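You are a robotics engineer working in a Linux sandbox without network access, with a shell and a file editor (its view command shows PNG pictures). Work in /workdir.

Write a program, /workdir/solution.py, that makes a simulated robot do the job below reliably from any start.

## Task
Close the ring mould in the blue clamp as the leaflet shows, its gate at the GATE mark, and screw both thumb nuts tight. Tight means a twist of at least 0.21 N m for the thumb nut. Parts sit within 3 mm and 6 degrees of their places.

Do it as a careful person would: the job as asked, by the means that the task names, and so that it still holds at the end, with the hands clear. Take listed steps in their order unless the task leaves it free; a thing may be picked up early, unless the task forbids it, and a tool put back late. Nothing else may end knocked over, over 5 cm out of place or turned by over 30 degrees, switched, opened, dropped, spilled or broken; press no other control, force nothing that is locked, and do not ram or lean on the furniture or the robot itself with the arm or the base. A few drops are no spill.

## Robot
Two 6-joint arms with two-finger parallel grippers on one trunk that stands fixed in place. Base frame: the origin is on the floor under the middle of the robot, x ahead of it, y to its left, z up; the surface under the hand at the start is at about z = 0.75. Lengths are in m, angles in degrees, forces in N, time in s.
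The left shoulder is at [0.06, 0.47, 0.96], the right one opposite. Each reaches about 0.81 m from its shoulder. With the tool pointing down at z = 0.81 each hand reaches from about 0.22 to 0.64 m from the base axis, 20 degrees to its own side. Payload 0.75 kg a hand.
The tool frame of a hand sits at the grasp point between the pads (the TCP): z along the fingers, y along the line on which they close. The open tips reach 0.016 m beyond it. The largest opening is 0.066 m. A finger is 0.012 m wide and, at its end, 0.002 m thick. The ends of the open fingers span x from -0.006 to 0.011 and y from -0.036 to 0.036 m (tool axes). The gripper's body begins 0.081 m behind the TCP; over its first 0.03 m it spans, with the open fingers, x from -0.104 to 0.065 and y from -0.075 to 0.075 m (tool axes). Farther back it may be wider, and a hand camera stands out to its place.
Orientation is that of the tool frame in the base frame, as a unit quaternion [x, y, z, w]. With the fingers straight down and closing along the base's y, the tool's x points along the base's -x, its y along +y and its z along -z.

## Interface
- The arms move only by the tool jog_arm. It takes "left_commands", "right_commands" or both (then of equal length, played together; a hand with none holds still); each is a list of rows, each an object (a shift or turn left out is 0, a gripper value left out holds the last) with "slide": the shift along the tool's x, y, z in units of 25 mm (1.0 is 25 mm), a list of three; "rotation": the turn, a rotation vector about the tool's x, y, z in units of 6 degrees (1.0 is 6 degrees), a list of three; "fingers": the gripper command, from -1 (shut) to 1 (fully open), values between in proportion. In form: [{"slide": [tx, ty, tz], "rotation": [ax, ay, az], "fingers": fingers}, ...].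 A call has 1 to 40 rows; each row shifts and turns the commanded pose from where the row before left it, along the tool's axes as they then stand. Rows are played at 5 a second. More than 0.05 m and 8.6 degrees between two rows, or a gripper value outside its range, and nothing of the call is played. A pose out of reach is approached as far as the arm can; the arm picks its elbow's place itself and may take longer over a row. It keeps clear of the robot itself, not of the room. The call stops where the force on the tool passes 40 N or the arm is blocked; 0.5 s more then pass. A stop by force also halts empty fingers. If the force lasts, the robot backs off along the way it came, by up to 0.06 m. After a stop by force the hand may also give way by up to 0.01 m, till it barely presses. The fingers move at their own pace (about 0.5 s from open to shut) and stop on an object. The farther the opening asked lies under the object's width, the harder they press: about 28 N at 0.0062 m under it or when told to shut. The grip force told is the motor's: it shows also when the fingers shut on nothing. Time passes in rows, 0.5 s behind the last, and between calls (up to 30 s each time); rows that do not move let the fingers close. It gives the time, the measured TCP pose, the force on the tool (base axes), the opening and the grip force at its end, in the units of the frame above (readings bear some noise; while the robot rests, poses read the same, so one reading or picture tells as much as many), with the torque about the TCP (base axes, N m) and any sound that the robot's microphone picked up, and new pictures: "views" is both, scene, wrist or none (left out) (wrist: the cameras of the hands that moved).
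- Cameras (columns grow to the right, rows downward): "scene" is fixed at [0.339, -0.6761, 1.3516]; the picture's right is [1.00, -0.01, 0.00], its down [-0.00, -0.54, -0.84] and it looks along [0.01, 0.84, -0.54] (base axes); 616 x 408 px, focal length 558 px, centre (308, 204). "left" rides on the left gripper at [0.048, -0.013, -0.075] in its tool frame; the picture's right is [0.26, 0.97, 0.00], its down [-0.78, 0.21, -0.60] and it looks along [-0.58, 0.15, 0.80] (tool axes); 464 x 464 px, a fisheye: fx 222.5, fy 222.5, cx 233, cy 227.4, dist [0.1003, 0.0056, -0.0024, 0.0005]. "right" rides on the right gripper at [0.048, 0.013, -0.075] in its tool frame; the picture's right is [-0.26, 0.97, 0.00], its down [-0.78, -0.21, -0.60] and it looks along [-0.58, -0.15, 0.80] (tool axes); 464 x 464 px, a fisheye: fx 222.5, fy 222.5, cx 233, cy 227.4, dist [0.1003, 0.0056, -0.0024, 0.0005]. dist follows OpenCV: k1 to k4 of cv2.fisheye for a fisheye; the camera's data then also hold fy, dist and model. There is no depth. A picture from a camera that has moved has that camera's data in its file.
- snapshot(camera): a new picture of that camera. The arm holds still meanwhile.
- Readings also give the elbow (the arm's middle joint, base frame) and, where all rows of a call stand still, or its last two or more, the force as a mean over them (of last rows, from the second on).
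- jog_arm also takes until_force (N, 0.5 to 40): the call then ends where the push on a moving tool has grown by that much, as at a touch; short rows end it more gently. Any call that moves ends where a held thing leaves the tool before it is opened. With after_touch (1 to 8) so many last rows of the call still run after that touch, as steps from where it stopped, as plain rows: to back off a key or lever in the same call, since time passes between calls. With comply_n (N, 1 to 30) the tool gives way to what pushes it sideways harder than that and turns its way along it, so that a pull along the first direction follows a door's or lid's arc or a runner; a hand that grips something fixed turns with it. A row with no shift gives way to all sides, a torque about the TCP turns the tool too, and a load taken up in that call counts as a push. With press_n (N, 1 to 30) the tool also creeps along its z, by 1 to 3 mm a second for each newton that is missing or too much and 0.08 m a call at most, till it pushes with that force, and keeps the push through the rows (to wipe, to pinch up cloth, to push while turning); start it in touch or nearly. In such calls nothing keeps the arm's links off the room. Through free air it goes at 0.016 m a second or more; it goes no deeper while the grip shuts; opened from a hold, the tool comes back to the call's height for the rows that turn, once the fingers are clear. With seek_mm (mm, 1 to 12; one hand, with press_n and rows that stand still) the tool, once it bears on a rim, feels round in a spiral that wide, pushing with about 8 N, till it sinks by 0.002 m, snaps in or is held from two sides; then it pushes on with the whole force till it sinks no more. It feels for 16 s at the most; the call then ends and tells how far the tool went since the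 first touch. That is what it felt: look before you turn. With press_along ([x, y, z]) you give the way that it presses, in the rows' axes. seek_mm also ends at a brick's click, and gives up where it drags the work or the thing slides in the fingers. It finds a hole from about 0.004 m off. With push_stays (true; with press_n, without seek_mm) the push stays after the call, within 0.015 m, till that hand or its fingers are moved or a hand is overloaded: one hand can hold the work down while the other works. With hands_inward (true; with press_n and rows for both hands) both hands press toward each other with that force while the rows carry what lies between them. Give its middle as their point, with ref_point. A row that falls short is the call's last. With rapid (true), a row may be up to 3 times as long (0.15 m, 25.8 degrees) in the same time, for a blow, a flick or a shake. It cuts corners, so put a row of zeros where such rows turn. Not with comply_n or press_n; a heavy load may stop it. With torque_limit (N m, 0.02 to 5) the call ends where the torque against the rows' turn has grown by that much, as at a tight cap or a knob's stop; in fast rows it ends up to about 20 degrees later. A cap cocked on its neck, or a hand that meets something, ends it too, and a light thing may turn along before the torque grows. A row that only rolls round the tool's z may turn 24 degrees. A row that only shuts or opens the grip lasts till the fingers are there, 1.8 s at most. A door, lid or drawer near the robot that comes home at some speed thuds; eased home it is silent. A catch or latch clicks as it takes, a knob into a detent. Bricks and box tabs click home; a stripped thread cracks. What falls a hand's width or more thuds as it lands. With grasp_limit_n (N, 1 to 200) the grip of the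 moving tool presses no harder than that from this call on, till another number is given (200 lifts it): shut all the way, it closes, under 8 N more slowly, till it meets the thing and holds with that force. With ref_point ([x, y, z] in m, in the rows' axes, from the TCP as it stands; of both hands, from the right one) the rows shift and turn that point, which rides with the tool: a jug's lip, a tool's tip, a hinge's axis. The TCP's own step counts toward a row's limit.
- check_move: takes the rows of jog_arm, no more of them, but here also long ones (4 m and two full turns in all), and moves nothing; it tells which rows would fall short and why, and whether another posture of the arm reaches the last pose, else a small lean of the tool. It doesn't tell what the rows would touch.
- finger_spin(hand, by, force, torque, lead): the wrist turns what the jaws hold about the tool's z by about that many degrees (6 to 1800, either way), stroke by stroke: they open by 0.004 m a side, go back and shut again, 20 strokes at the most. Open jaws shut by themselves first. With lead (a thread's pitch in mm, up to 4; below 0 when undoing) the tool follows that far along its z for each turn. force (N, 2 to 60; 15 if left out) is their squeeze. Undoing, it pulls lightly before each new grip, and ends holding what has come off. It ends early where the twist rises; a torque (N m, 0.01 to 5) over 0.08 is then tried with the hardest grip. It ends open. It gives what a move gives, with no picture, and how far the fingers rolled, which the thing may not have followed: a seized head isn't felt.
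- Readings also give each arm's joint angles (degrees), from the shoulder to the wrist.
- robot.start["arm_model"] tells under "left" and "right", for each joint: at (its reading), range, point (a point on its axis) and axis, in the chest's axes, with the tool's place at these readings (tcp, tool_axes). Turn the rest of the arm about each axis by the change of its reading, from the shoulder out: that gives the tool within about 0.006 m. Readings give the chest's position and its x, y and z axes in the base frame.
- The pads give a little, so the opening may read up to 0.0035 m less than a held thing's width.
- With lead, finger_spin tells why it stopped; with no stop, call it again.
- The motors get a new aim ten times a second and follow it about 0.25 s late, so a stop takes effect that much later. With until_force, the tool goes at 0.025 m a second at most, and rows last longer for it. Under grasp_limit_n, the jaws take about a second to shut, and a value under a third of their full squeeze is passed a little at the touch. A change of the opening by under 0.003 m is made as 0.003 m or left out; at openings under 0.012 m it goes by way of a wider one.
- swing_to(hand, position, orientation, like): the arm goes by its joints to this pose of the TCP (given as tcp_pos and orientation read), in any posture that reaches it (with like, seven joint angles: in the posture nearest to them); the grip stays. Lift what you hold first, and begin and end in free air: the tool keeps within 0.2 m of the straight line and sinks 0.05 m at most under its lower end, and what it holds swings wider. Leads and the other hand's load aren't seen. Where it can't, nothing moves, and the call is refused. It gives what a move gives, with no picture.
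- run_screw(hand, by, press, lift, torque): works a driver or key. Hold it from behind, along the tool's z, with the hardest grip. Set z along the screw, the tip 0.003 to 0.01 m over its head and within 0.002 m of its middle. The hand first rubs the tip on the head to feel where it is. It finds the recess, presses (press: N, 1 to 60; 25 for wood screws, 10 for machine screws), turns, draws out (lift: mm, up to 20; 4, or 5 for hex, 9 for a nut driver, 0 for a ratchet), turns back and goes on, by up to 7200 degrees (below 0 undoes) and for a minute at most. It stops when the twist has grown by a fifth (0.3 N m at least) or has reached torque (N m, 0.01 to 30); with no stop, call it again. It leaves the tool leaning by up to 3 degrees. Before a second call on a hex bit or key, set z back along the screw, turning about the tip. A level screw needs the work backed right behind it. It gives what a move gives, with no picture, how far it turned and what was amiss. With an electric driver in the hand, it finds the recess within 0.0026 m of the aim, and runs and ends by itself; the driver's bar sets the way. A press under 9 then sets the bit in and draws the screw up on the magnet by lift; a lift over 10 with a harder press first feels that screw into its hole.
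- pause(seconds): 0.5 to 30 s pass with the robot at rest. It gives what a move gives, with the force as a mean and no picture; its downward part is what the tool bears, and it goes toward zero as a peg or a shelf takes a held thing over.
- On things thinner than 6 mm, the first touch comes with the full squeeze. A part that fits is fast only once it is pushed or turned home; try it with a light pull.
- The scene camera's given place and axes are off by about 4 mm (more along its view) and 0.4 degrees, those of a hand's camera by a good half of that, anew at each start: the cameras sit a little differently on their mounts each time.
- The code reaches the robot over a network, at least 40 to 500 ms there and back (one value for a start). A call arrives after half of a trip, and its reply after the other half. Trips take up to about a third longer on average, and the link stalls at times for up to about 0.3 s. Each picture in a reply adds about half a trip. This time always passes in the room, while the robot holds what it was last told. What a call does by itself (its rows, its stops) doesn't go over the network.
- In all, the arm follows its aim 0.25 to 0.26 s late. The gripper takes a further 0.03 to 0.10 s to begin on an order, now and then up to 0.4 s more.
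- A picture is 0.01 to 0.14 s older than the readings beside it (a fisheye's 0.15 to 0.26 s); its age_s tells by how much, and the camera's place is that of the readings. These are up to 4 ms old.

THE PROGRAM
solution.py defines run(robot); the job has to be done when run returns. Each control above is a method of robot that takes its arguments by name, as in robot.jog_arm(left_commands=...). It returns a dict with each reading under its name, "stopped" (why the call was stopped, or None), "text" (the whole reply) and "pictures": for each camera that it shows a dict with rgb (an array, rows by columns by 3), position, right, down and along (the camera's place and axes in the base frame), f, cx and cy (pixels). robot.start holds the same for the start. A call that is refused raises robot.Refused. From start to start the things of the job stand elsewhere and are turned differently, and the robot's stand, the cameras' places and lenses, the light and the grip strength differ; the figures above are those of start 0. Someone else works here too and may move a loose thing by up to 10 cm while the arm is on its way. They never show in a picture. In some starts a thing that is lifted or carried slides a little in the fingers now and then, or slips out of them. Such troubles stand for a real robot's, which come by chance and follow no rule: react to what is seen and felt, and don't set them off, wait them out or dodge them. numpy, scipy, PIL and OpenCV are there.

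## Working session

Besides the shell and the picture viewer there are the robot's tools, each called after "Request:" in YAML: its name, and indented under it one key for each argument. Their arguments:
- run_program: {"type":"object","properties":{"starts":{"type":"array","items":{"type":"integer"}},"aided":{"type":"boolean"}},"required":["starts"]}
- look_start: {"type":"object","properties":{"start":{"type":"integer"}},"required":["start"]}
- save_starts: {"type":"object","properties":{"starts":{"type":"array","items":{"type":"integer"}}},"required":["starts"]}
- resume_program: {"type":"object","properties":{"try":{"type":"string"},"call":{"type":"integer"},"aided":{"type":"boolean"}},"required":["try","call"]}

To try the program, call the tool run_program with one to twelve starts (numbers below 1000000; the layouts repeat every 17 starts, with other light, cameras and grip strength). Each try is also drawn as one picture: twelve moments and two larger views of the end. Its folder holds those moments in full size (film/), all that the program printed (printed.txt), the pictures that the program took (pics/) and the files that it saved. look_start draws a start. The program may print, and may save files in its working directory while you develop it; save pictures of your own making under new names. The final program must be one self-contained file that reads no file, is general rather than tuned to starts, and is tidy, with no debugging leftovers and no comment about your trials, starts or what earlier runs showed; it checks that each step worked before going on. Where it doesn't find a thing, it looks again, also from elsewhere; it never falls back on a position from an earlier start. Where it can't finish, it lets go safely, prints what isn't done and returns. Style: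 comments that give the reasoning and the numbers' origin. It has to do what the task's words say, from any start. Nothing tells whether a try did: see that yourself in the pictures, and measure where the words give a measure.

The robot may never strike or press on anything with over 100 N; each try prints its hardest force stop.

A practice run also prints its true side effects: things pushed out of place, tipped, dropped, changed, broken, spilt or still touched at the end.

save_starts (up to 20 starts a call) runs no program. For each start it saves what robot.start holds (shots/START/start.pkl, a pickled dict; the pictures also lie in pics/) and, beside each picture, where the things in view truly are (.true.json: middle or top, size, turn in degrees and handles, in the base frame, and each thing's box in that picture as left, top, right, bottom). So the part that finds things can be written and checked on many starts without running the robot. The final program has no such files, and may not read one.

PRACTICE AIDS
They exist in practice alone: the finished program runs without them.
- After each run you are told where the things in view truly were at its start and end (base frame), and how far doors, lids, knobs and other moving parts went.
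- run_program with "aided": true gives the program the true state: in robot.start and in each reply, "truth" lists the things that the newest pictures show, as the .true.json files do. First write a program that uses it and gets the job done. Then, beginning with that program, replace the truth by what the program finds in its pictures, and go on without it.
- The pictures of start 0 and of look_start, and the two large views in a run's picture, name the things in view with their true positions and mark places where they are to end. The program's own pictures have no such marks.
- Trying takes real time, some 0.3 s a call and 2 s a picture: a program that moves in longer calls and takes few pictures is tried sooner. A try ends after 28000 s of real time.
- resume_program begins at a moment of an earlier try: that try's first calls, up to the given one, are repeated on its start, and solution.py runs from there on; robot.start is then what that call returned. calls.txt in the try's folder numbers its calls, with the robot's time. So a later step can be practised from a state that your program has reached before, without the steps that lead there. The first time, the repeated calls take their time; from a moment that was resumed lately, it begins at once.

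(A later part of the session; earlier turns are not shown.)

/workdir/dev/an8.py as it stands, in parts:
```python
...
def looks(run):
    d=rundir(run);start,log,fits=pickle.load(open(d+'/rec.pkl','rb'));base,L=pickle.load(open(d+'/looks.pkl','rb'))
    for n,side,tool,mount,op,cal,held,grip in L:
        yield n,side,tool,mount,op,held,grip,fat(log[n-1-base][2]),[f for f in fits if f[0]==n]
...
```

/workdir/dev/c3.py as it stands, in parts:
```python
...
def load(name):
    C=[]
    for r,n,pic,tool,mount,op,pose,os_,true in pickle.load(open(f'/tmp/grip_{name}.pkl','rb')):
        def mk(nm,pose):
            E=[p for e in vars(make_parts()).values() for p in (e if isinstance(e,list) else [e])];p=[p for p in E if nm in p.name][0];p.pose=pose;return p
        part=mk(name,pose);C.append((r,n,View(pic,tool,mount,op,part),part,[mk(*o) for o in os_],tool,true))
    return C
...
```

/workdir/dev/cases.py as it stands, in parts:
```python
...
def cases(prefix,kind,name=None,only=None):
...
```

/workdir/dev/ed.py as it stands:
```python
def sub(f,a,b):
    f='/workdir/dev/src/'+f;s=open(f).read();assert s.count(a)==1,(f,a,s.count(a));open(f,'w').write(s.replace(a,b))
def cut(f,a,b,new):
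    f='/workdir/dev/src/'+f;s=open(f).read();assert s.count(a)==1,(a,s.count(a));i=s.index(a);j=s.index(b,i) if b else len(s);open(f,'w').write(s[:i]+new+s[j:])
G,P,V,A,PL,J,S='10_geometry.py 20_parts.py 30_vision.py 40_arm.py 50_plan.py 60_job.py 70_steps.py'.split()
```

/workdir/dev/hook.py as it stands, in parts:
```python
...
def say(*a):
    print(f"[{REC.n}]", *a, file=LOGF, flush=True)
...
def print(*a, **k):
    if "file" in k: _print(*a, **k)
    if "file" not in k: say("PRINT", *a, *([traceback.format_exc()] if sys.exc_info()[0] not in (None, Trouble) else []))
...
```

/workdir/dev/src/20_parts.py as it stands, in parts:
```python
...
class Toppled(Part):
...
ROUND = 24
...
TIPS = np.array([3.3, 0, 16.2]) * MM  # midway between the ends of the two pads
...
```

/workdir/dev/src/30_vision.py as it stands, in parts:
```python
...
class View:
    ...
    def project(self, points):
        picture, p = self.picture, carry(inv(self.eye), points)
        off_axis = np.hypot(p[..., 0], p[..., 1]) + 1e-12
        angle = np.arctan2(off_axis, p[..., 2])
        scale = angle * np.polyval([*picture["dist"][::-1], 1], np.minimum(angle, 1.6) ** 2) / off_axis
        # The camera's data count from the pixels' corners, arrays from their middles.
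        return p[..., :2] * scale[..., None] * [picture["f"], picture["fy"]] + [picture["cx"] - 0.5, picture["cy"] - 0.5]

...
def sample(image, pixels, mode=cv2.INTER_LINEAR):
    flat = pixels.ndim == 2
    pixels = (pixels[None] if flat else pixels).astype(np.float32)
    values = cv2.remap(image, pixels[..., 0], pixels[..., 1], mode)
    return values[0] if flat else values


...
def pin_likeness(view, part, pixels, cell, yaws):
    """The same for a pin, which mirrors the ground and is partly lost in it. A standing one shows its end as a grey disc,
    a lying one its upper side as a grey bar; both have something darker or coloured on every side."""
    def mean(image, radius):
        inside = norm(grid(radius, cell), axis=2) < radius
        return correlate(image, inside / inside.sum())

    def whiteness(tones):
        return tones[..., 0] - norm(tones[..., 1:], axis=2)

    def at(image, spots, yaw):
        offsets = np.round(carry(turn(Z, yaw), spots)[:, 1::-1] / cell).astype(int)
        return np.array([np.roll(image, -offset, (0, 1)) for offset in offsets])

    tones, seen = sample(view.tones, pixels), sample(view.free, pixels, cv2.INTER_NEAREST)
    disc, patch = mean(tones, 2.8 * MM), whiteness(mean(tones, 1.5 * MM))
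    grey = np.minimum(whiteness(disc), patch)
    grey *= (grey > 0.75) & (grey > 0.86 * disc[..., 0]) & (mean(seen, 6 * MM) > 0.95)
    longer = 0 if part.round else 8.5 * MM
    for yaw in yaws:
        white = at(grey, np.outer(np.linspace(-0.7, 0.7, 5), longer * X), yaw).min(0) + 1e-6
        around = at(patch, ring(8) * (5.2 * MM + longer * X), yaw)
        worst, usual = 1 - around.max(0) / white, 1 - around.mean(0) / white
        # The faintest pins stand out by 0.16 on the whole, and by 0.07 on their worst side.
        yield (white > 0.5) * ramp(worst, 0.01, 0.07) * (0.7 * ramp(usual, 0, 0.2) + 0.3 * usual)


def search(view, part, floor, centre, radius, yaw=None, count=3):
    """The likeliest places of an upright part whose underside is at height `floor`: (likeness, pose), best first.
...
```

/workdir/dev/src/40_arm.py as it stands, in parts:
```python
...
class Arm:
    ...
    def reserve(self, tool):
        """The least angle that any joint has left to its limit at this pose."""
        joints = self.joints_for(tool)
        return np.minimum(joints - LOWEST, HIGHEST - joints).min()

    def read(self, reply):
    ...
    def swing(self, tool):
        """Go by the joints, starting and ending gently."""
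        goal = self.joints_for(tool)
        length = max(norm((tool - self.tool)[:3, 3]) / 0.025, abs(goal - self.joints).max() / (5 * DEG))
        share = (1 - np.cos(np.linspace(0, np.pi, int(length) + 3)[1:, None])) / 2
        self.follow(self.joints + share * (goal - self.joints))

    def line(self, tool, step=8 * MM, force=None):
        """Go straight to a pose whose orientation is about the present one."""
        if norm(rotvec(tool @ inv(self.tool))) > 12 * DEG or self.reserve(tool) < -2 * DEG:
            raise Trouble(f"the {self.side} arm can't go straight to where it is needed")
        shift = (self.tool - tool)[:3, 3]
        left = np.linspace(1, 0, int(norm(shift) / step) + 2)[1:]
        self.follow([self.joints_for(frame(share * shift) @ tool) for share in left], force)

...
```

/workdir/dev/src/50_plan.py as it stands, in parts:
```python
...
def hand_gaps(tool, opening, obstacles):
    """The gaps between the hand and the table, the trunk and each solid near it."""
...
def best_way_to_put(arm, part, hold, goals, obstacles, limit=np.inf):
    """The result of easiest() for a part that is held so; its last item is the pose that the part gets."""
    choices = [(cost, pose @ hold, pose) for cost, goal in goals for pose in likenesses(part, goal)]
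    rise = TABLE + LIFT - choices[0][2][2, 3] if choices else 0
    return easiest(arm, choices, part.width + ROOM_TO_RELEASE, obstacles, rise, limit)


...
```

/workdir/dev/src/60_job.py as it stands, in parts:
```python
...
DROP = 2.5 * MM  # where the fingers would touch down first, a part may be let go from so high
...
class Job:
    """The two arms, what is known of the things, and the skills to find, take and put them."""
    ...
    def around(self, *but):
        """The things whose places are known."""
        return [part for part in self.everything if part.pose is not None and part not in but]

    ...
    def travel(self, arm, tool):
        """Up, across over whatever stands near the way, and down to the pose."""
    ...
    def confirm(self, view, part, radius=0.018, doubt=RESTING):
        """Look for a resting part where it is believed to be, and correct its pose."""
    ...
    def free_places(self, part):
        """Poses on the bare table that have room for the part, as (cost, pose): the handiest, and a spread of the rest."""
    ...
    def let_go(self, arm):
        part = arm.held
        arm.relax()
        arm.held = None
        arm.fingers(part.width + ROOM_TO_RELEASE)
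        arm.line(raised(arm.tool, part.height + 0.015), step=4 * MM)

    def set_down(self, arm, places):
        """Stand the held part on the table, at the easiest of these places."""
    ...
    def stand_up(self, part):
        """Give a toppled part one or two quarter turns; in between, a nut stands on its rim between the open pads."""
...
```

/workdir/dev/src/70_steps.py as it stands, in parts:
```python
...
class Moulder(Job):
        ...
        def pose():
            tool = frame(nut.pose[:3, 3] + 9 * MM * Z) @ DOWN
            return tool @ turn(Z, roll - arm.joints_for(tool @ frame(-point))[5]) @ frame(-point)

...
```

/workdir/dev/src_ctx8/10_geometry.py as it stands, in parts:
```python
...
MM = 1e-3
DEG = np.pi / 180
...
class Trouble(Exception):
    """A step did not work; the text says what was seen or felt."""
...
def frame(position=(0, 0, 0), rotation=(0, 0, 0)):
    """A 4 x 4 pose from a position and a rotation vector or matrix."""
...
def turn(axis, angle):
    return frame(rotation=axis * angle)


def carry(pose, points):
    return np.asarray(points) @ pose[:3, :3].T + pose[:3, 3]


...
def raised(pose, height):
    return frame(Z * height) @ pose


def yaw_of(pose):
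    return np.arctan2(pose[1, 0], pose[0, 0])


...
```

```bash
cd /workdir; cat dev/src/70_steps.py; cat dev/hook.py dev/exp.py dev/build.sh
```

```text
# ---------------------------------------------------------------- the steps

ATTEMPTS = 8
DRAG = 4, 6, 8, 11, 14  # N: the soft arm is led ahead by these forces in turn, until the clamp has followed
NUT_START, NUT_SEAT, PITCH = 71.5, 64, 1.25  # mm; a nut drops 4.5 mm over the stud's tip before the thread begins
RUN_DOWN = 1950 * DEG  # that leaves a nut 0.7 mm short of its seat
# The twist asked for (0.21 N m), the wrist's friction (up to 0.1) and a reserve; the fingers slip at about 0.55.
TIGHT = 0.36
TWIST_RATE = 0.016 / DEG  # N m per radian, once a nut bears on its spacer


class Moulder(Job):
    most_twist = 0  # felt so far; the plate shares the load out, so the twist at one nut tells of both

    def steps(self):
        """The steps in the leaflet's order, as (name, action); an action is told whether it has been tried before.

        A part's place on its base and the height over that at which it first touches are in mm.
        """
        p = self.parts

        def installing(part, base, place, entry):
            return f"putting in a {part.name}", lambda again: self.install(part, base, frame(np.array(place) * MM), entry * MM, again)

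        yield "finding the parts", self.survey
        yield "drawing the clamp nearer", self.draw_near
        yield installing(p.pink, p.clamp, (0, 0, 14), 8)
        for pin, hole in zip(p.pins, PIN_HOLES):
            yield installing(pin, p.pink, (*hole, 7), 9)
        yield installing(p.core, p.pink, (*CORE_HOLE, 7), 9)
        yield installing(p.yellow, p.pink, (0, 0, 16), 11)
        yield "drawing the clamp nearer", self.draw_near  # the halves may have been in its way
        yield installing(p.plate, p.clamp, (0, 0, 46), 30)
        for spacer, x in zip(p.spacers, STUDS):
            yield installing(spacer, p.clamp, (x, 0, 54), 22)
        for nut, x in zip(p.nuts, STUDS):
            yield installing(nut, p.clamp, (x, 0, NUT_START), 4.5)
        yield "screwing the nuts down", self.run_down
        yield "tightening the nuts", self.tighten
        yield "seeing that both nuts are down on their spacers", self.inspect

    def persist(self, action):
        """Carry out a step; after trouble, free the hands and begin it anew."""
        for attempt in range(ATTEMPTS):
            try:
                if attempt:
                    self.free_hands()
                return action(attempt > 0)
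            except (Trouble, self.robot.Refused, ValueError, cv2.error) as trouble:  # the last two: a fit broke down
                print(f"Trouble: {trouble}")
        raise Trouble(f"a step failed {ATTEMPTS} times")

    def free_hands(self):
        """Stand what a hand holds on the table, and draw back a hand that is down among the things."""
        for arm in self.left, self.right:
            arm.relax()
            if not arm.held and arm.opening < 0.05:
                arm.fingers(arm.opening + 0.01)
            rise = TABLE + LIFT - carry(arm.tool, arm.point())[2]
            if rise > 0:
                arm.line(self.within_reach(arm, raised(arm.tool, rise)))
        for arm in self.left, self.right:
            if arm.held:
                self.set_down(arm, self.free_places(arm.held))

    def draw_near(self, again):
        """Slide the clamp by a stud until an upright hand reaches both, as far as there is room for that."""
        arm, clamp = self.left, self.parts.clamp
        if again:
            self.look_again(clamp)
        for _ in range(4):
            if overreach(arm, clamp.pose) < 0:
                return
            pull = plan_pull(arm, clamp, self.clutter(clamp.pose[:2, 3] + [-0.04, 0.03], clamp), self.around())
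            if pull is None:
                return
            hold = inv(clamp.pose) @ pull.tool
            self.travel(arm, raised(pull.tool, 0.065))
            arm.fingers(STUD_OPENING)
            self.see_clamp(arm.look())
            for height in 0.06, 0.03, 0:
                arm.settle(raised(clamp.pose @ hold, height), 1.5 * MM, 2 * MM)
            arm.close_on("stud", 8 * MM)
            start = arm.tool
            for force in DRAG:
                arm.line(frame(pull.direction * pull.length) @ start, 4 * MM, force * pull.direction)
                if (arm.tool - start)[:3, 3] @ pull.direction > pull.length - 4 * MM:
                    break
            arm.relax()
            arm.fingers(STUD_OPENING)
            for way in [(carry(arm.tool, TIPS) - carry(start, TIPS)) * [1, 1, 0] / 10] * 10:
                self.shift(clamp, pulled(clamp.pose, pull.stud, way))
            arm.line(raised(arm.tool, 0.065))
            self.look_again(clamp)

    def install(self, part, base, seat, entry, again):
        """Bring a part to the pose `seat` on `base`, which it enters from `entry` higher."""
        if again:
            self.draw_near(again)
            if self.seated(part, base, seat):
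                return
            if part.base is self.parts.board:
                self.look_again(part.base)
            self.recover(part)
        self.fetch(part, base.pose @ seat)
        self.put(self.left, base, seat, entry)
        self.let_go(self.left)
        if not self.seated(part, base, seat):
            raise Trouble(f"the {part.name} isn't seen in its place")

    def seated(self, part, base, seat):
        """Whether the part is seen within 2.5 mm and 4 degrees of its place.

        Of a pin only the end is seen, so it takes two pictures to tell its height.
        """
        arm, needed = self.left, 2 if part.mirrors else 1
        for roll in (None, 60, -60, 120)[:needed + 2]:
            if roll:
                self.travel(arm, viewpoint(arm, carry(base.pose, seat[:3, 3]), 0.16, roll, 15))
            view = arm.look()
            self.confirm(view, self.parts.clamp)
            pose = level(base.pose @ seat)
            likeness = search(view, part, pose[2, 3], pose[:2, 3], 4 * MM, yaw_of(pose), 1)[0][0]
            seen = locate(view, part, pose, 4 * MM, PLACED, self.around(part))
            needed -= bool(likeness > 0.35 and seen and norm((seen.pose - pose)[:3, 3]) < 2.5 * MM
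                           and norm(rotvec(inv(pose) @ seen.pose)[:2 if part.round else 3]) < 4 * DEG)
            if not needed:
                part.pose, part.floor, part.base = pose, pose[2, 3], base
                return True
        return False

    # ---- the nuts

    def grasp_nut(self, nut, roll, point):
        """Close the upright hand on a nut on its stud, with `point` of the tool on its axis and the wrist at `roll`."""
        def pose():
            tool = frame(nut.pose[:3, 3] + 9 * MM * Z) @ DOWN
            return tool @ turn(Z, roll - arm.joints_for(tool @ frame(-point))[5]) @ frame(-point)

        arm = self.left
        nut.pose[2, 3] = TABLE + max(NUT_SEAT, NUT_START - PITCH * nut.turned / (2 * np.pi)) * MM
        arm.fingers(nut.width + 8 * MM)
        if apart(arm.tool, pose()) < 0.01 and arm.tool[2, 3] < pose()[2, 3] + 0.01:
            arm.roll(roll - arm.aim[5])
            self.confirm(arm.look(), self.parts.clamp, 0)  # the strokes make it creep
        else:
            self.travel(arm, raised(pose(), 0.025))
            self.see_clamp(arm.look())
            arm.settle(raised(pose(), 0.012), 1.5 * MM, 2 * MM)
        arm.settle(pose(), 1 * MM, 1 * MM)
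        arm.close_on(nut.name, nut.width)

    def run_down(self, again):
        """Run both nuts nearly home; one that went all the way alone would tip the plate."""
        arm = self.left
        if again:
            self.look_again(self.parts.clamp)
        for nut in self.parts.nuts:
            while nut.turned < RUN_DOWN - 20 * DEG:
                self.grasp_nut(nut, -STROKE, TIPS * Z)  # on the wrist's own axis, nothing else has to move
                nut.turned += arm.roll(min(2 * STROKE, RUN_DOWN - nut.turned))
                if arm.twist() > 0.25:
                    break

    def tighten(self, again):
        """Turn the nuts by turns, until each has been found tight after the other one."""
        if again:
            self.look_again(self.parts.clamp)
        tight = 0
        for nut in self.parts.nuts * 12:
            tight = tight + 1 if self.wrench(nut) else 0
            if tight == 3:
                self.left.fingers(nut.width + 8 * MM)
                return
        raise Trouble("the nuts don't get tight")

    def wrench(self, nut):
        """Turn a nut by up to 100 degrees, in steps that shrink as the twist grows; tell whether it is tight."""
        arm, felt = self.left, [0]
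        self.grasp_nut(nut, -50 * DEG, TIPS)  # in the middle of the pads, or a high twist squeezes it out
        while arm.joints[5] < 50 * DEG and min(felt[-2:]) < TIGHT:
            nut.turned += arm.roll(np.clip(0.6 * (TIGHT - self.most_twist) / TWIST_RATE, 2.5 * DEG, 12 * DEG), 4 * DEG)
            felt.append(arm.twist())
            self.most_twist = max(self.most_twist, felt[-1])
            arm.check_grip(nut.name, nut.width)
        arm.relax()
        return min(felt[-2:]) >= TIGHT

    def inspect(self, again):
        """A nut that had jammed higher up would feel tight too."""
        self.free_hands()
        self.look_again(self.parts.clamp)
        for nut, x in zip(self.parts.nuts, STUDS):
            if not self.seated(nut, self.parts.clamp, frame(np.array([x, 0, NUT_SEAT]) * MM)):
                raise Trouble("a nut isn't seen on its spacer")

    def withdraw(self, again):
        self.free_hands()
        self.park(self.left)
        self.park(self.right)


def run(robot):
    job = Moulder(robot)
    steps = list(job.steps())
    try:
        while steps:
            job.persist(steps[0][1])
            del steps[0]
        print("The mould is closed and both nuts are tight.")
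    except Trouble as trouble:
        print(f"Gave up, for {trouble}. Not done:", "; ".join(name for name, _ in steps))
    try:
        job.persist(job.withdraw)
    except Trouble:
        print("The hands could not be cleared.")


# ================= DEV HOOK
import pickle, time, traceback, sys
np.set_printoptions(precision=2, suppress=True, linewidth=200)
LOGF = open("dev.log", "w")
def say(*a):
    print(f"[{REC.n}]", *a, file=LOGF, flush=True)
class REC:
    n = 0; log = []
class Recorder:
    def __init__(s, robot):
        s.robot = robot; s.start = robot.start; s.Refused = robot.Refused
    def __getattr__(s, name):
        def call(**k):
            r = getattr(s.robot, name)(**k); REC.n += 1
            slim = dict(r)
            if r.get("pictures"):
                slim["pictures"] = {c: dict(p, rgb=cv2.imencode(".png", p["rgb"])[1]) for c, p in r["pictures"].items()}
            REC.log.append((name, k, slim))
            if r["stopped"] or "out of reach" in r["text"]: say("STOP", name, r["stopped"], "reach" in r["text"])
            return r
        return call
def true_pose(t):
    return frame(t["centre"][:2] + [t["foot_top_z"][0]], Z * t["yaw"] * DEG)
NAMES = {"clamp": "mould clamp", "pink half": "pink mould half", "yellow half": "yellow mould half"}
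def truths(reply, part):
    return [t for t in reply.get("truth") or [] if t["name"] == NAMES.get(part.name, part.name)]
def p6(T):
    return np.r_[T[:3, 3] / MM, rotvec(T) / DEG]
def trace(cls, name, show):
    f = getattr(cls, name)
    def g(*a, **k):
        r = f(*a, **k); say(name, *show(r, *a, **k)); return r
    setattr(cls, name, g)
_best = best_fit
FITS = []
def best_fit(view, part, guesses, *a):
    r = _best(view, part, guesses, *a)
    say("  fit", part.name, f"share {r.share:.2f} match {r.match:.2f} score {r.score:.2f}", p6(inv(guesses[0]) @ r.pose))
    FITS.append((REC.n, part.name, view.eye, r.pose, r.match))
    return r
def _err(arm, tool):
    return np.r_[(tool - arm.tool)[:3, 3] / MM, rotvec(tool @ inv(arm.tool)) / DEG]
trace(Arm, "line", lambda r, arm, tool, step=0, force=None: (arm.side[0], "err", _err(arm, tool), "F", force, "bias", arm.bias / DEG))
trace(Arm, "settle", lambda r, arm, tool, *a, **k: (norm(carry(tool, arm.point()) - carry(arm.tool, arm.point())) < 2.5 * MM or a[0] > 1.2 * MM, (carry(tool, arm.point()) - carry(arm.tool, arm.point())) / MM))
trace(Arm, "fingers", lambda r, arm, o: (f"{o/MM:.1f} -> {arm.opening/MM:.1f}",))
trace(Job, "sink", lambda r, *a: (f"left {r/MM:.2f}",)); Job.sink = staticmethod(Job.sink)
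trace(Job, "calibrate", lambda r, job, arm, anchor: (arm.side, arm.offset / DEG, p6(anchor.pose), arm.mount[:3, 3] / MM))
_so = Job.solve_offsets
def _so2(arm, anchor, s):
    r = _so(arm, anchor, s); say("solve", len(s), f"{r:.2f}", arm.offset / DEG); return r
Job.solve_offsets = staticmethod(_so2)
LOOKS = []
_look = Arm.look
def _look2(arm):
    v = _look(arm); LOOKS.append((REC.n, arm.side, v.tool, arm.mount, v.opening, arm.calibrated, arm.held and arm.held.name, arm.grip)); return v
Arm.look = _look2
def dev_run(robot, body):
    rec = Recorder(robot); t0 = time.process_time()
    try:
        body(rec)
    except Exception:
        say(traceback.format_exc()); _print(traceback.format_exc()[-60:])
    finally:
        pickle.dump((robot.start, REC.log, FITS), open("rec.pkl", "wb")); pickle.dump((getattr(REC, "base", 0), LOOKS), open("looks.pkl", "wb")); pickle.dump(CASES, open("cases.pkl", "wb")); say("cpu", time.process_time() - t0)
trace(Job, "spot", lambda r, job, view, part, *a: (part.name, *((r.sure, f"like {r.likeness:.2f} share {r.share:.2f} match {r.match:.2f} score {r.score:.2f}", p6(r.pose)) if r else ("-",))))
def report(job, reply, only=None):
    for part in job.around():
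        ts = truths(reply, part)
        if ts and only in (None, part):
            t = min(ts, key=lambda t: norm(np.array(t["centre"][:2]) - part.pose[:2, 3]))
            d = p6(inv(true_pose(t)) @ part.pose); d[:3] = (part.pose - true_pose(t))[:3, 3] / MM
            if part.round: d[5] = 0
            elif part.turns == 2: d[5] = (d[5] + 90) % 180 - 90
            say("vs truth", part.name, d, t["centre"], t["tilt"])
ARMKEYS = "balked hold offset calibrated bias grip aim mount shoulder links".split()
def checkpoint(job, tag):
    idx = lambda p: None if p is None else job.everything.index(p)
    st = dict(n=REC.n, start=job.robot.start, arms=[dict({k: getattr(a, k) for k in ARMKEYS}, held=idx(a.held)) for a in (job.left, job.right)],
              parts=[(p.pose, p.floor, idx(p.base)) for p in job.everything], turned=[p.turned for p in job.parts.nuts])
    pickle.dump(st, open(f"ck_{tag}.pkl", "wb")); say("checkpoint", tag)
def restore(robot, path):
    st = pickle.load(open(path, "rb")); now = robot.start; robot.start = st["start"]; job = Moulder(robot); REC.n = REC.base = st["n"]
    at = lambda i: None if i is None else job.everything[i]
    for p, (pose, floor, base) in zip(job.everything, st["parts"]): p.pose, p.floor, p.base = pose, floor, at(base)
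    for p, t in zip(job.parts.nuts, st.get('turned', ())): p.turned = t
    for a, d in zip((job.left, job.right), st["arms"]):
        a.__dict__.update(d); a.held = at(d["held"]); a.read(now)
    return job
_take = Job.take
def _take2(job, plan, part):
    say("take", part.name, plan.arm.side, f"cost {plan.cost:.1f} lean {np.degrees(np.arccos(-plan.tool[2,2])):.0f}", plan.arm.joints_for(plan.tool) / DEG); return _take(job, plan, part)
Job.take = _take2

trace(Job, "bites", lambda r, *a: (r,)); Job.bites = staticmethod(Job.bites)
trace(Moulder, "seated", lambda r, job, part, *a: (part.name, r))
trace(Moulder, "wrench", lambda r, job, nut: (r, f"turned {nut.turned / DEG:.0f}", " ".join(f"{100 * t:.0f}" for t in TW), TW.clear() or "", [t["yaw"] for t in truths(job.left.reply, nut)]))
TW = []
_tw = Arm.twist
def _tw2(arm):
    TW.append(_tw(arm)); return TW[-1]
Arm.twist = _tw2
_pp = plan_pull
def plan_pull(arm, clamp, *a):
    r = _pp(arm, clamp, *a); say("pull", f"over {overreach(arm, clamp.pose) / MM:.0f}", r and (r.stud / MM, r.direction, round(r.length / MM)), p6(clamp.pose)); return r
_search = search
def search(view, part, *a, **k):
    r = _search(view, part, *a, **k)
    if len(r) == 1: say("  fit search", part.name, f"{r[0][0]:.2f}")
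    return r
_print = print
def print(*a, **k):
    if "file" in k: _print(*a, **k)
    if "file" not in k: say("PRINT", *a, *([traceback.format_exc()] if sys.exc_info()[0] not in (None, Trouble) else []))
CASES = []
def _case(name):
    f = getattr(Moulder, name)
    def g(job, *a, **k):
        idx = lambda p: None if p is None else job.everything.index(p)
        c = dict(kind=name, n=REC.n, state=[(None if p.pose is None else p.pose.copy(), p.floor, idx(p.base)) for p in job.everything],
                 args=[("part", idx(x)) if isinstance(x, Part) else x for x in a if not isinstance(x, (View, Arm))])
        CASES.append(c); r = f(job, *a, **k); c["result"] = r if name == "confirm" else r and (r.sure, r.pose) if name == "spot" else None
        return r
    setattr(Moulder, name, g)
for _n in "confirm", "spot", "feel_grip": _case(_n)
_run = run
def body(robot):
    job = restore(robot, f"/workdir/runs/{RESUME[0]}/ck_{RESUME[1]}.pkl") if RESUME else Moulder(robot)
    steps = list(job.steps())
    first = RESUME and PREP and PREP(job)
    for number, (name, action) in enumerate(steps):
        if RESUME and number <= RESUME[1] or number > LAST: continue
        say("=====", number, name, f"t={job.left.reply['t']:.0f}")
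        if first:
            job.free_hands(); job.persist(lambda again: action(True)); first = False
        else:
            job.persist(action)
        checkpoint(job, number)
    job.free_hands(); job.park(job.left); job.park(job.right); print("done")
def run(robot):
    dev_run(robot, body)
def catch_up(job, call):
    """bring the aims from the checkpoint to a later call; gives the newest look before it"""
    d = f"/workdir/runs/{RESUME[0]}/"; log = pickle.load(open(d + "rec.pkl", "rb"))[1]
    for name, k, r in log[REC.n:call]:
        for arm in job.left, job.right:
            pose = arm.forward(arm.aim)
            for row in k.get(arm.side + "_commands", []):
                pose = pose @ frame(np.array(row.get("slide", [0, 0, 0])) * 0.025, np.array(row.get("rotation", [0, 0, 0])) * 6 * DEG)
            arm.aim = arm.inverse(pose)
            if arm.side + "_commands" in k and (r["stopped"] or "out of reach" in r["text"]):
                arm.read(r); arm.aim = arm.joints.copy()
    for arm in job.left, job.right: arm.read(log[call - 1][2])
    REC.n = REC.base = call
    return [l for l in pickle.load(open(d + "looks.pkl", "rb"))[1] if l[0] <= call][-1]
# (run, checkpoint, call, last step, part that was lost and about where)
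RESUMES = [("047_start59", 3, 387, 4, ("pins", 1)), ("047_start61", 2, 155, 3, ("pins", 0)), ("048_start70", 3, 303, 4, ("pins", 1)),
           ("048_start71", 11, 516, 12, ("nuts", 1))]
def PREP(job):
    catch_up(job, RESUME[2])
    if len(RESUME) > 4 and RESUME[4]:
        part = getattr(job.parts, RESUME[4][0])[RESUME[4][1]]; part.base = None
        part.pose = frame([*job.left.tool[:2, 3], TABLE])
    return True
RESUME = None
LAST = 99
def run(robot):
    global RESUME, LAST
    if robot.start["t"] > 1:
        def gap(r):
            d = f"/workdir/runs/{r[0]}/"; reply = pickle.load(open(d + "rec.pkl", "rb"))[1][r[2] - 1][2]
            return abs(reply["t"] - robot.start["t"]) / 100 + norm(np.subtract(reply["left_tcp_pos"], robot.start["left_tcp_pos"]))
        RESUME = min(RESUMES, key=gap); LAST = RESUME[3]; _print(RESUME)
    dev_run(robot, body)
trace(Job, "stand_up", lambda r, job, part: (part.name, p6(part.pose)))
#!/bin/bash
# build.sh [extra files]: solution.py = src/* + extras
cd /workdir; cat dev/src/*.py > solution.py; for f in "$@"; do cat dev/$f >> solution.py; done; python3 -m py_compile solution.py && rm -rf __pycache__
```

```bash
cd /workdir; ls runs | tail -5; grep -v "^\[.*\] line" runs/049_start61/dev.log | sed -n '1,400p' | grep -v "fit search" | cut -c1-170 | awk -F'[][]' '$2>=170 && $2<=195 || $2>=324' | head -120
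```

```text
048_start75
048_start76
048_start78
048_start80
049_start61
[170]   fit clamp share 0.80 match 1.00 score 0.74 [-0.38  0.13  0.11 -0.35  0.   -0.03]
[175]   fit clamp share 0.72 match 0.98 score 0.95 [ 0.41 -0.75 -0.02  0.1  -0.02 -0.11]
[175] seated locating pin False
[178]   fit locating pin share 1.00 match 0.42 score 0.35 [-1.17 -1.14 -0.01  0.01 -0.    0.  ]
[178]   fit lying pin share 1.00 match 0.62 score 0.37 [ 1.2  -2.16 -0.02  0.01 -0.01  7.99]
[178] spot locating pin True like 0.89 share 1.00 match 0.62 score 0.37 [453.6  117.84 779.98   0.01   0.01 169.99]
[182] take lying pin left cost 5.9 lean 10 [-39.49  65.61  42.38  -6.13  81.35 -29.3 ]
[185] fingers 19.0 -> 18.9
[186]   fit pink half share 0.75 match 1.00 score 0.96 [-0.55  0.13  0.37  0.16  0.03  0.09]
[186]   fit lying pin share 1.00 match 0.58 score 0.46 [ 0.67  0.82 -0.    0.   -0.    0.08]
[188] settle True [-0.67 -1.28  2.09]
[189]   fit pink half share 0.76 match 1.00 score 0.96 [-0.02  0.24  0.61  0.27  0.1  -0.08]
[189] PRINT Trouble: the lying pin isn't where it was seen
[191] fingers 28.9 -> 28.8
[194] fingers 45.5 -> 45.4
[324]   fit pink half share 0.70 match 1.00 score 0.92 [ 0.19 -0.11  0.39  0.28 -0.02 -0.02]
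[324] PRINT Trouble: the lying pin isn't where it was seen
[326] fingers 28.9 -> 28.8
[331]   fit clamp share 0.91 match 1.00 score 0.96 [-0.35  0.68  0.28 -0.07 -0.15  0.14]
[332]   fit clamp share 0.91 match 1.00 score 0.96 [-0.3  -0.28  0.11 -0.06 -0.13  0.01]
[335]   fit clamp share 0.84 match 1.00 score 0.85 [ 0.44  0.14 -0.51 -0.24  0.02 -0.04]
[339]   fit clamp share 0.80 match 0.99 score 0.74 [-0.08  0.32  0.14 -0.33 -0.11  0.  ]
[344]   fit clamp share 0.74 match 0.98 score 0.95 [ 0.5  -0.95  0.18  0.08 -0.14 -0.19]
[344] seated locating pin False
[347]   fit lying pin share 1.00 match 0.75 score 0.58 [-0.75  0.33 -0.05 -0.    0.   -0.82]
[347] spot locating pin True like 0.91 share 1.00 match 0.75 score 0.58 [453.68 115.85 779.95  -0.    -0.   161.18]
[351] take lying pin left cost 6.4 lean 10 [-40.22  66.7   40.24  -4.82  82.98 -21.62]
[354] fingers 19.0 -> 18.9
[355]   fit pink half share 0.78 match 1.00 score 0.96 [-0.29  0.1   0.43  0.23  0.01  0.07]
[355]   fit lying pin share 1.00 match 0.58 score 0.31 [ 0.89 -0.41 -0.   -0.   -0.    0.68]
[357] settle True [-0.81 -0.61  0.93]
[358]   fit pink half share 0.69 match 1.00 score 0.93 [-0.07 -0.08  0.44  0.3   0.01 -0.03]
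[358] PRINT Trouble: the lying pin isn't where it was seen
[360] fingers 28.9 -> 28.8
[365]   fit clamp share 0.92 match 1.00 score 0.96 [-0.99  0.38  0.18 -0.05 -0.11  0.18]
[366]   fit clamp share 0.92 match 1.00 score 0.95 [-0.08  0.18  0.08 -0.02 -0.14  0.03]
[369]   fit clamp share 0.85 match 1.00 score 0.85 [ 0.49  0.17 -0.3  -0.16 -0.01  0.07]
[373]   fit clamp share 0.81 match 0.98 score 0.73 [-0.07  0.23  0.1  -0.23 -0.07 -0.08]
[378]   fit clamp share 0.74 match 0.99 score 0.95 [ 0.49 -0.87  0.21  0.13 -0.07 -0.1 ]
[378] seated locating pin False
[381]   fit locating pin share 1.00 match 0.50 score 0.40 [-0.99 -0.03 -0.02 -0.   -0.    0.01]
[381]   fit lying pin share 1.00 match 0.75 score 0.49 [0.27 0.04 0.   0.   0.   4.68]
[381] spot locating pin True like 0.91 share 1.00 match 0.75 score 0.49 [453.24 115.61 780.     0.     0.01 157.68]
[385] take lying pin left cost 8.4 lean 30 [-46.59  44.65  88.67  32.11  22.88 -53.59]
[388] fingers 19.0 -> 18.9
[389]   fit pink half share 1.00 match 1.00 score 0.93 [ 0.76 -0.2   0.41  0.15 -0.13 -0.14]
[389]   fit lying pin share 1.00 match 0.72 score 0.47 [-0.45  0.13  0.    0.   -0.    0.74]
[391] settle True [-0.1   0.19  1.14]
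[392]   fit pink half share 0.75 match 0.99 score 0.89 [ 0.01  0.03  0.53  0.09 -0.18  0.03]
[392]   fit lying pin share 1.00 match 0.54 score 0.37 [-0.24  0.52 -0.    0.   -0.    1.41]
[393] settle True [-0.33 -1.11 -1.53]
[394] settle True [-0.58  0.1  -0.35]
[396] fingers 0.0 -> 6.7
[401] settle True [-0.99 -0.04  0.02]
[407] sink left 1.42
[409] fingers 13.0 -> 12.8
[415] fingers 19.0 -> 18.6
[416]   fit lying pin share 1.00 match 0.85 score 0.33 [ 2.01  1.27 -0.05 -0.    0.   -1.74]
[417] settle True [ 0.9  -0.46 -0.81]
[421] sink left 1.95
[423] fingers 0.0 -> 6.7
[426] settle True [-0.49  0.29 -0.44]
[431] sink left 2.60
[433] fingers 19.0 -> 18.9
[434] stand_up lying pin [ 383.99 -117.84  749.95    0.      0.    -60.04]
[434] take locating pin left cost 2.4 lean 30 [-61.2   70.17  41.36  -0.08  39.07  -2.84]
[439] fingers 20.0 -> 19.8
[440]   fit locating pin share 1.00 match 0.62 score 0.60 [ 2.62  0.78  0.03  0.   -0.    0.  ]
[441] settle True [-0.69  1.27 -0.14]
[442]   fit locating pin share 1.00 match 0.71 score 0.64 [ 2.37  0.87  0.05  0.01 -0.01 -0.01]
[443] settle True [-0.22  0.24 -1.35]
[446] settle True [ 0.01 -0.49  0.26]
[448] fingers 0.0 -> 6.7
[453]   fit clamp share 0.86 match 0.94 score 0.75 [ 0.04  0.28 -0.02  0.13 -0.15  0.12]
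[453]   fit pink half share 0.88 match 0.97 score 0.93 [-0.16 -0.47  0.46  0.14 -0.18 -0.11]
[454] settle True [-0.38 -0.11  0.  ]
[455]   fit clamp share 0.80 match 0.68 score 0.73 [ 0.02  0.23  0.01  0.21 -0.09  0.08]
[455]   fit clamp share 0.80 match 0.68 score 0.73 [ 0.02  0.23  0.01  0.21 -0.09  0.08]
[455]   fit pink half share 0.73 match 0.95 score 0.90 [ 0.04 -0.    0.51  0.14 -0.2  -0.03]
[456] settle True [-0.28  0.09 -0.25]
[462] sink left -2.30
[465] fingers 14.0 -> 13.8
[467]   fit clamp share 0.88 match 0.96 score 0.75 [-0.09 -0.02  0.01  0.12 -0.12 -0.05]
[467]   fit locating pin share 1.00 match 1.00 score 0.65 [-0.35  1.84  1.21  1.44  0.09  0.  ]
[471]   fit clamp share 0.80 match 0.99 score 0.84 [-0.3  -0.02 -0.28 -0.17 -0.02 -0.04]
[471]   fit locating pin share 1.00 match 0.92 score 0.80 [ 0.2   1.1   0.09 -0.3   0.05  0.  ]
[471] seated locating pin True
[471] checkpoint 3
[473] fingers 23.8 -> 23.7
[476] fingers 28.9 -> 28.8
[478] PRINT done
[478] cpu 22.339710828
```

```bash
cd /workdir; cat > dev/showcall.py <<'E'
import sys,pickle,cv2,numpy as np
run=sys.argv[1]; calls=[int(c) for c in sys.argv[2:]]
start,log,fits=pickle.load(open(f"/workdir/runs/{run}/rec.pkl","rb"))
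base=pickle.load(open(f"/workdir/runs/{run}/looks.pkl","rb"))[0]
ims=[]
for c in calls:
    r=log[c-1-base][2]
    p=list(r["pictures"].values())[0]
    im=cv2.imdecode(p["rgb"],1)[...,::-1]
    ims.append(cv2.resize(im[150:380,120:350],None,fx=2.2,fy=2.2,interpolation=cv2.INTER_CUBIC))
cv2.imwrite("/tmp/v.png",np.hstack(ims))
E
python3 dev/showcall.py 049_start61 186 189 392
```

```text
(no output)
```

View /tmp/v.png

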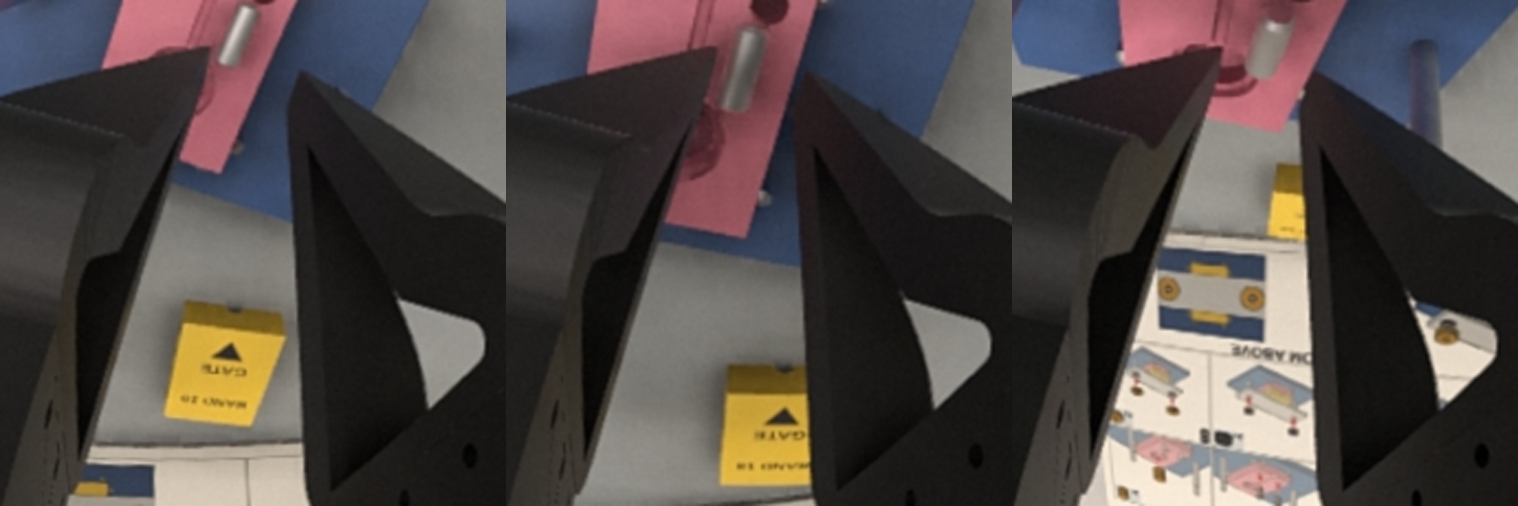

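```bash
cd /workdir; cat dev/cases.py; cat dev/f1.py
```

```text
"""recorded vision cases, with the job's state at that moment"""
import sys;sys.path.insert(0,'/workdir/dev')
from rp import *
os.makedirs('/tmp/rp',exist_ok=True);os.chdir('/tmp/rp');g=source();globals().update({k:v for k,v in g.items() if not k.startswith('__')})
NAMES={"clamp":"mould clamp","pink half":"pink mould half","yellow half":"yellow mould half"}
def true_pose(t): return frame(t["centre"][:2]+[t["foot_top_z"][0]],Z*t["yaw"]*DEG)
def cases(prefix,kind,name=None,only=None):
    for d in sorted(glob.glob(f'/workdir/runs/{prefix}*')):
        if not os.path.exists(d+'/cases.pkl'):continue
        start,log,_=pickle.load(open(d+'/rec.pkl','rb'));base,L=pickle.load(open(d+'/looks.pkl','rb'));L={l[0]:l for l in L};run=d.split('start')[-1]
        if base: continue
        job=Moulder(SimpleNamespace(start=start));E=job.everything
        for c in pickle.load(open(d+'/cases.pkl','rb')):
            if c['kind']!=kind or c['n'] not in L or only and (int(run),c['n']) not in only:continue
            args=[E[a[1]] if isinstance(a,tuple) and a[0]=='part' else a for a in c['args']]
            n,side,tool,mount,op,cal,held,grip=L[c['n']]
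            for p,(pose,floor,b) in zip(E,c['state']):p.pose,p.floor,p.base=pose,floor,None if b is None else E[b]
            held=held and min((p for p in E if p.name==held and p.pose is not None),key=lambda p:norm((p.pose-tool)[:3,3]))
            part=args[0] if args else held
            if name and name not in part.name:continue
            r=fat(log[n-1-base][2]);arm=getattr(job,side);arm.tool,arm.mount,arm.opening,arm.held,arm.grip=tool,mount,op,held,grip
            yield SimpleNamespace(run=run,n=n,job=job,arm=arm,part=part,args=args[1:],result=c.get('result'),view=View(r['pictures'][side],tool,mount,op,held),
                truth=[t for t in r.get('truth') or [] if t['name']==NAMES.get(part.name,part.name)],all=r.get('truth'))
def tile(c,pose,text='',z=3,half=150):
    im=draw(g,c.view,c.part,pose,c.job.around(),z,half);cv2.putText(im,f'{c.run}:{c.n} {text}',(3,14),0,.5,(0,255,255),1);return im
"""toppled forms: spot on recorded views. f1.py pos|neg"""
from cases import *
import time
def run(prefix,name,cond,limit):
    k=0
    for c in cases(prefix,'spot',name):
        if c.arm.calibrated is None: continue
        job,part=c.job,c.part;centre,radius=c.args[:2]
        if job.parts.clamp.pose is None or job.parts.board.pose is None or not cond(c): continue
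        part.pose=None;t0=time.time();out=[]
        for form in part,part.toppled:
            ss=list(job.sightings(c.view,form,centre,radius,RESTING));s=max(ss,default=None,key=lambda s:s.likeness*(1 if form.mirrors else s.score))
            if s:
                t=min(c.truth,key=lambda t:norm(t['centre'][:2]-s.pose[:2,3])) if c.truth else None
                out.append(f"{'S' if s.sure else '-'} l{s.likeness:.2f} s{s.score:.2f} "+(f"d{norm(t['centre'][:2]-s.pose[:2,3])/MM:.0f} t{t['tilt']}" if t else 'none'))
            else: out.append('--')
        print(c.run,c.n,f'r{radius:.2f}',' | '.join(out),f'{time.time()-t0:.1f}s');k+=1
        if k>=limit:break
if __name__=='__main__':
    for r in '047_start59','047_start61','048_start70': run(r,'locating',lambda c:any(t['tilt']>60 for t in c.truth),7)
    run('048_start71','thumb',lambda c:any(t['tilt']>60 for t in c.truth),7)
```

```bash
cd /workdir/dev; python3 - <<'E'
s=open('cases.py').read()
s=s.replace("        if base: continue\n","        if base:\n            cks=glob.glob(d+'/ck_*.pkl')\n            if not cks: continue\n            start=pickle.load(open(cks[0],'rb'))['start']\n")
open('cases.py','w').write(s)
from ed import *
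sub(V,"(mean(seen, 6 * MM) > 0.95)","(mean(seen, 6 * MM if part.round else 3 * MM) > 0.95)")
E
cat > g1.py <<'E'
from cases import *
for c in cases('049','confirm','lying'):
    p=c.part; before=p.pose.copy()
    r=c.job.confirm(c.view,p,*c.args)
    t=[t for t in c.truth] or [t for t in c.all or [] if t['name']=='locating pin' and t['tilt']>60]
    print(c.n,c.args,c.result,r,search(c.view,p,p.pose[2,3],p.pose[:2,3],0.006,yaw_of(p.pose),1)[0][0].round(2),(p.pose[:3,3]/MM).round(1),round(yaw_of(p.pose)/DEG), [(x['centre'],x['yaw']) for x in t])
E
python3 g1.py
```

```text
186 [0.018] True True 0.92 [453.2 115.3 780.3] -19 [([0.451, 0.114, 0.784], -109.0)]
189 [0.006] False False -0.0 [454.  116.9 780.6] -18 [([0.451, 0.114, 0.784], -109.0)]
221 [0.018] True True 0.91 [453.2 115.7 780.4] -20 [([0.451, 0.114, 0.784], -109.0)]
223 [0.006] False False -0.0 [453.2 115.4 780.5] -20 [([0.451, 0.114, 0.784], -109.0)]
255 [0.018] True True 0.92 [453.5 115.6 780.6] -20 [([0.451, 0.114, 0.784], -109.0)]
258 [0.006] False False -0.0 [453.4 115.6 780.6] -20 [([0.451, 0.114, 0.784], -109.0)]
289 [0.018] True True 0.91 [453.5 115.6 780.6] -20 [([0.451, 0.114, 0.784], -109.0)]
291 [0.006] False False -0.0 [453.5 115.6 780.4] -20 [([0.451, 0.114, 0.784], -109.0)]
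322 [0.018] True True 0.91 [453.4 115.7 780.4] -21 [([0.451, 0.114, 0.784], -109.0)]
324 [0.006] False False -0.0 [453.2 115.6 780.3] -21 [([0.451, 0.114, 0.784], -109.0)]
355 [0.018] True True 0.92 [453.5 115.3 780.4] -24 [([0.451, 0.114, 0.784], -109.0)]
358 [0.006] False False -0.0 [453.4 115.4 780.4] -24 [([0.451, 0.114, 0.784], -109.0)]
389 [0.018] True True 0.89 [452.5 115.3 780.4] -20 [([0.451, 0.114, 0.784], -109.0)]
392 [0.006] True True 0.9 [452.6 115.8 780.5] -26 [([0.451, 0.114, 0.784], -109.0)]
416 [] True True 0.81 [ 384.  -117.8  749.9] -60 [([0.38, -0.118, 0.754], -150.0)]
```

```bash
cd /workdir/dev; cat > g2.py <<'E'
from cases import *
for c in cases('049','confirm','lying'):
    if c.n not in (186,189,358,392,416): continue
    p=c.part
    pts=carry(p.pose,np.c_[np.linspace(-8,8,9),np.zeros(9),np.full(9,7)]*MM)
    t=sample(cv2.GaussianBlur(c.view.tones,(0,0),2),c.view.project(pts))
    print(c.n,t[:,0].round(2),norm(t[:,1:],axis=1).round(2),sample(c.view.free,c.view.project(pts)))
E
python3 g2.py
```

```text
186 [0.88 0.91 0.87 0.83 0.79 0.77 0.76 0.77 0.8 ] [0.2  0.14 0.15 0.17 0.2  0.23 0.27 0.31 0.37] [1 1 1 1 1 1 1 1 1]
189 [0.74 0.74 0.7  0.66 0.63 0.63 0.65 0.68 0.69] [0.11 0.05 0.05 0.05 0.06 0.06 0.07 0.08 0.12] [1 1 1 1 1 1 1 1 1]
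358 [0.81 0.83 0.82 0.8  0.78 0.76 0.77 0.81 0.84] [0.07 0.03 0.03 0.04 0.04 0.04 0.05 0.06 0.1 ] [1 1 1 1 1 1 1 1 1]
392 [1.02 1.02 0.96 0.96 0.98 0.99 1.   1.01 1.02] [0.11 0.07 0.07 0.07 0.07 0.07 0.06 0.07 0.09] [1 1 1 1 1 1 1 1 1]
416 [1.09 1.36 1.41 1.4  1.39 1.38 1.37 1.36 1.31] [0.01 0.02 0.03 0.03 0.03 0.03 0.03 0.03 0.02] [1 1 1 1 1 1 1 1 1]
```

```bash
cd /workdir/dev; cat f2.py; python3 - <<'E'
from ed import *
sub(V,"(mean(seen, 6 * MM if part.round else 3 * MM) > 0.95)","(mean(seen, 6 * MM) > 0.95)")
sub(V,"grey *= (grey > 0.75) &","grey *= (grey > (0.75 if part.round else 0.55)) &")
E
python3 g1.py | cut -c1-70; (time python3 f2.py) 2>&1 | tail -30
```

```text
from cases import *
R={'thumb':[],'locating':[]}
for name in R:
  seen=set()
  for prefix in '046','047','048':
    for c in cases(prefix,'spot',name):
        job,part=c.job,c.part;centre,radius=c.args[:2]
        if any(t['tilt']>20 for t in c.truth) or not c.result or not c.result[0]: continue
        if (c.run,c.n,job.everything.index(part)) in seen or sum(k[0]==c.run for k in seen)>3: continue
        seen.add((c.run,c.n,job.everything.index(part)));part.pose=None;out=[]
        for form in part,part.toppled:
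            key=lambda s:s.likeness*(s.score if not form.mirrors else 1 if form.round else 1.4)
            s=max(job.sightings(c.view,form,centre,radius,RESTING),default=None,key=key);out+=[key(s),s.sure,s.likeness] if s else [0,0,0]
            if s and form is part.toppled and out[3]>out[0]-.03: print(name,c.run,c.n,np.round(out,2),s.pose[:3,3],min((norm(t['centre'][:2]-s.pose[:2,3]).round(3),t['name']) for t in c.all))
        R[name].append(out)
  A=np.array(R[name],float);print(name,len(A),'margin',np.percentile(A[:,0]-A[:,3],[0,5,25,50]),'toppled likeness',np.percentile(A[:,5],[50,75,95,100]))
186 [0.018] True True 0.92 [453.7 116.9 780.3] -18 [([0.451, 0.114, 0.
189 [0.006] False True 0.9 [454.1 115.3 780.6] -23 [([0.451, 0.114, 0.
221 [0.018] True True 0.91 [453.2 115.7 780.4] -20 [([0.451, 0.114, 0.
223 [0.006] False True 0.9 [453.6 115.6 780.5] -25 [([0.451, 0.114, 0.
255 [0.018] True True 0.92 [453.5 115.6 780.6] -20 [([0.451, 0.114, 0.
258 [0.006] False True 0.89 [453.5 115.4 780.6] -25 [([0.451, 0.114, 0
289 [0.018] True True 0.91 [453.5 115.6 780.6] -20 [([0.451, 0.114, 0.
291 [0.006] False True 0.9 [453.9 115.9 780.4] -28 [([0.451, 0.114, 0.
322 [0.018] True True 0.91 [453.4 115.7 780.4] -21 [([0.451, 0.114, 0.
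324 [0.006] False True 0.9 [453.7 116.1 780.3] -28 [([0.451, 0.114, 0.
355 [0.018] True True 0.92 [453.5 115.3 780.4] -24 [([0.451, 0.114, 0.
358 [0.006] False True 0.9 [454.  116.  780.4] -30 [([0.451, 0.114, 0.
389 [0.018] True True 0.89 [452.5 115.3 780.4] -20 [([0.451, 0.114, 0.
392 [0.006] True True 0.9 [452.6 115.8 780.5] -26 [([0.451, 0.114, 0.7
416 [] True True 0.81 [ 384.  -117.8  749.9] -60 [([0.38, -0.118, 0.75
thumb 71 margin [0.12 0.2  0.25 0.27] toppled likeness [0.84 0.86 0.88 0.97]
locating 70 margin [0.   0.84 0.9  0.9 ] toppled likeness [0.   0.   0.   0.45]

real	2m3.142s
user	2m1.884s
sys	0m2.195s
```

```bash
cd /workdir/dev; cat > inject.py <<'E'

# practice only: topple a pin and upturn a nut, to exercise the recoveries
_put = Job.put
DONE = set()
def _put2(job, arm, base, seat, entry):
    part = arm.held
    if part is job.parts.pins[0] and "pin" not in DONE:
        DONE.add("pin"); say("INJECT pin")
        places = job.free_places(part)
        cost, tool, pose = best_way_to_put(arm, part, raised(inv(arm.grip), DROP), places, job.around(part))
        job.travel(arm, raised(tool, 0.03))
        lean = np.arccos(-arm.tool[2, 2]) * np.sign(arm.tool[2, 0])
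        for angle in (40, -40):
            t = arm.tool @ frame(TIPS) @ turn(Y, angle * DEG) @ frame(-TIPS)
            if arm.reserve(t) > 0 and hand_gaps(raised(t, -0.024), 0.02, job.around(part)).min() > 0: break
        arm.swing(t); arm.line(raised(t, -0.024)); job.let_go(arm)
        raise Trouble("injected pin")
    if part is job.parts.nuts[1] and "nut" not in DONE:
        DONE.add("nut"); say("INJECT nut")
        job.set_down(arm, job.free_places(part))
        fake = Toppled("thumb nut", part.solids, part.lines, "brass", ROUND, pinch=8, centres=(11, 15, 5))
        fake.pose, part.pose = part.pose, None
        job.everything.append(fake)
        try:
            job.stand_up(fake)
        finally:
            part.pose, fake.pose = fake.pose, None
        raise Trouble("injected nut")
    return _put(job, arm, base, seat, entry)
Job.put = _put2
E
./build.sh hook.py exp.py inject.py
```

```text
(no output)
```

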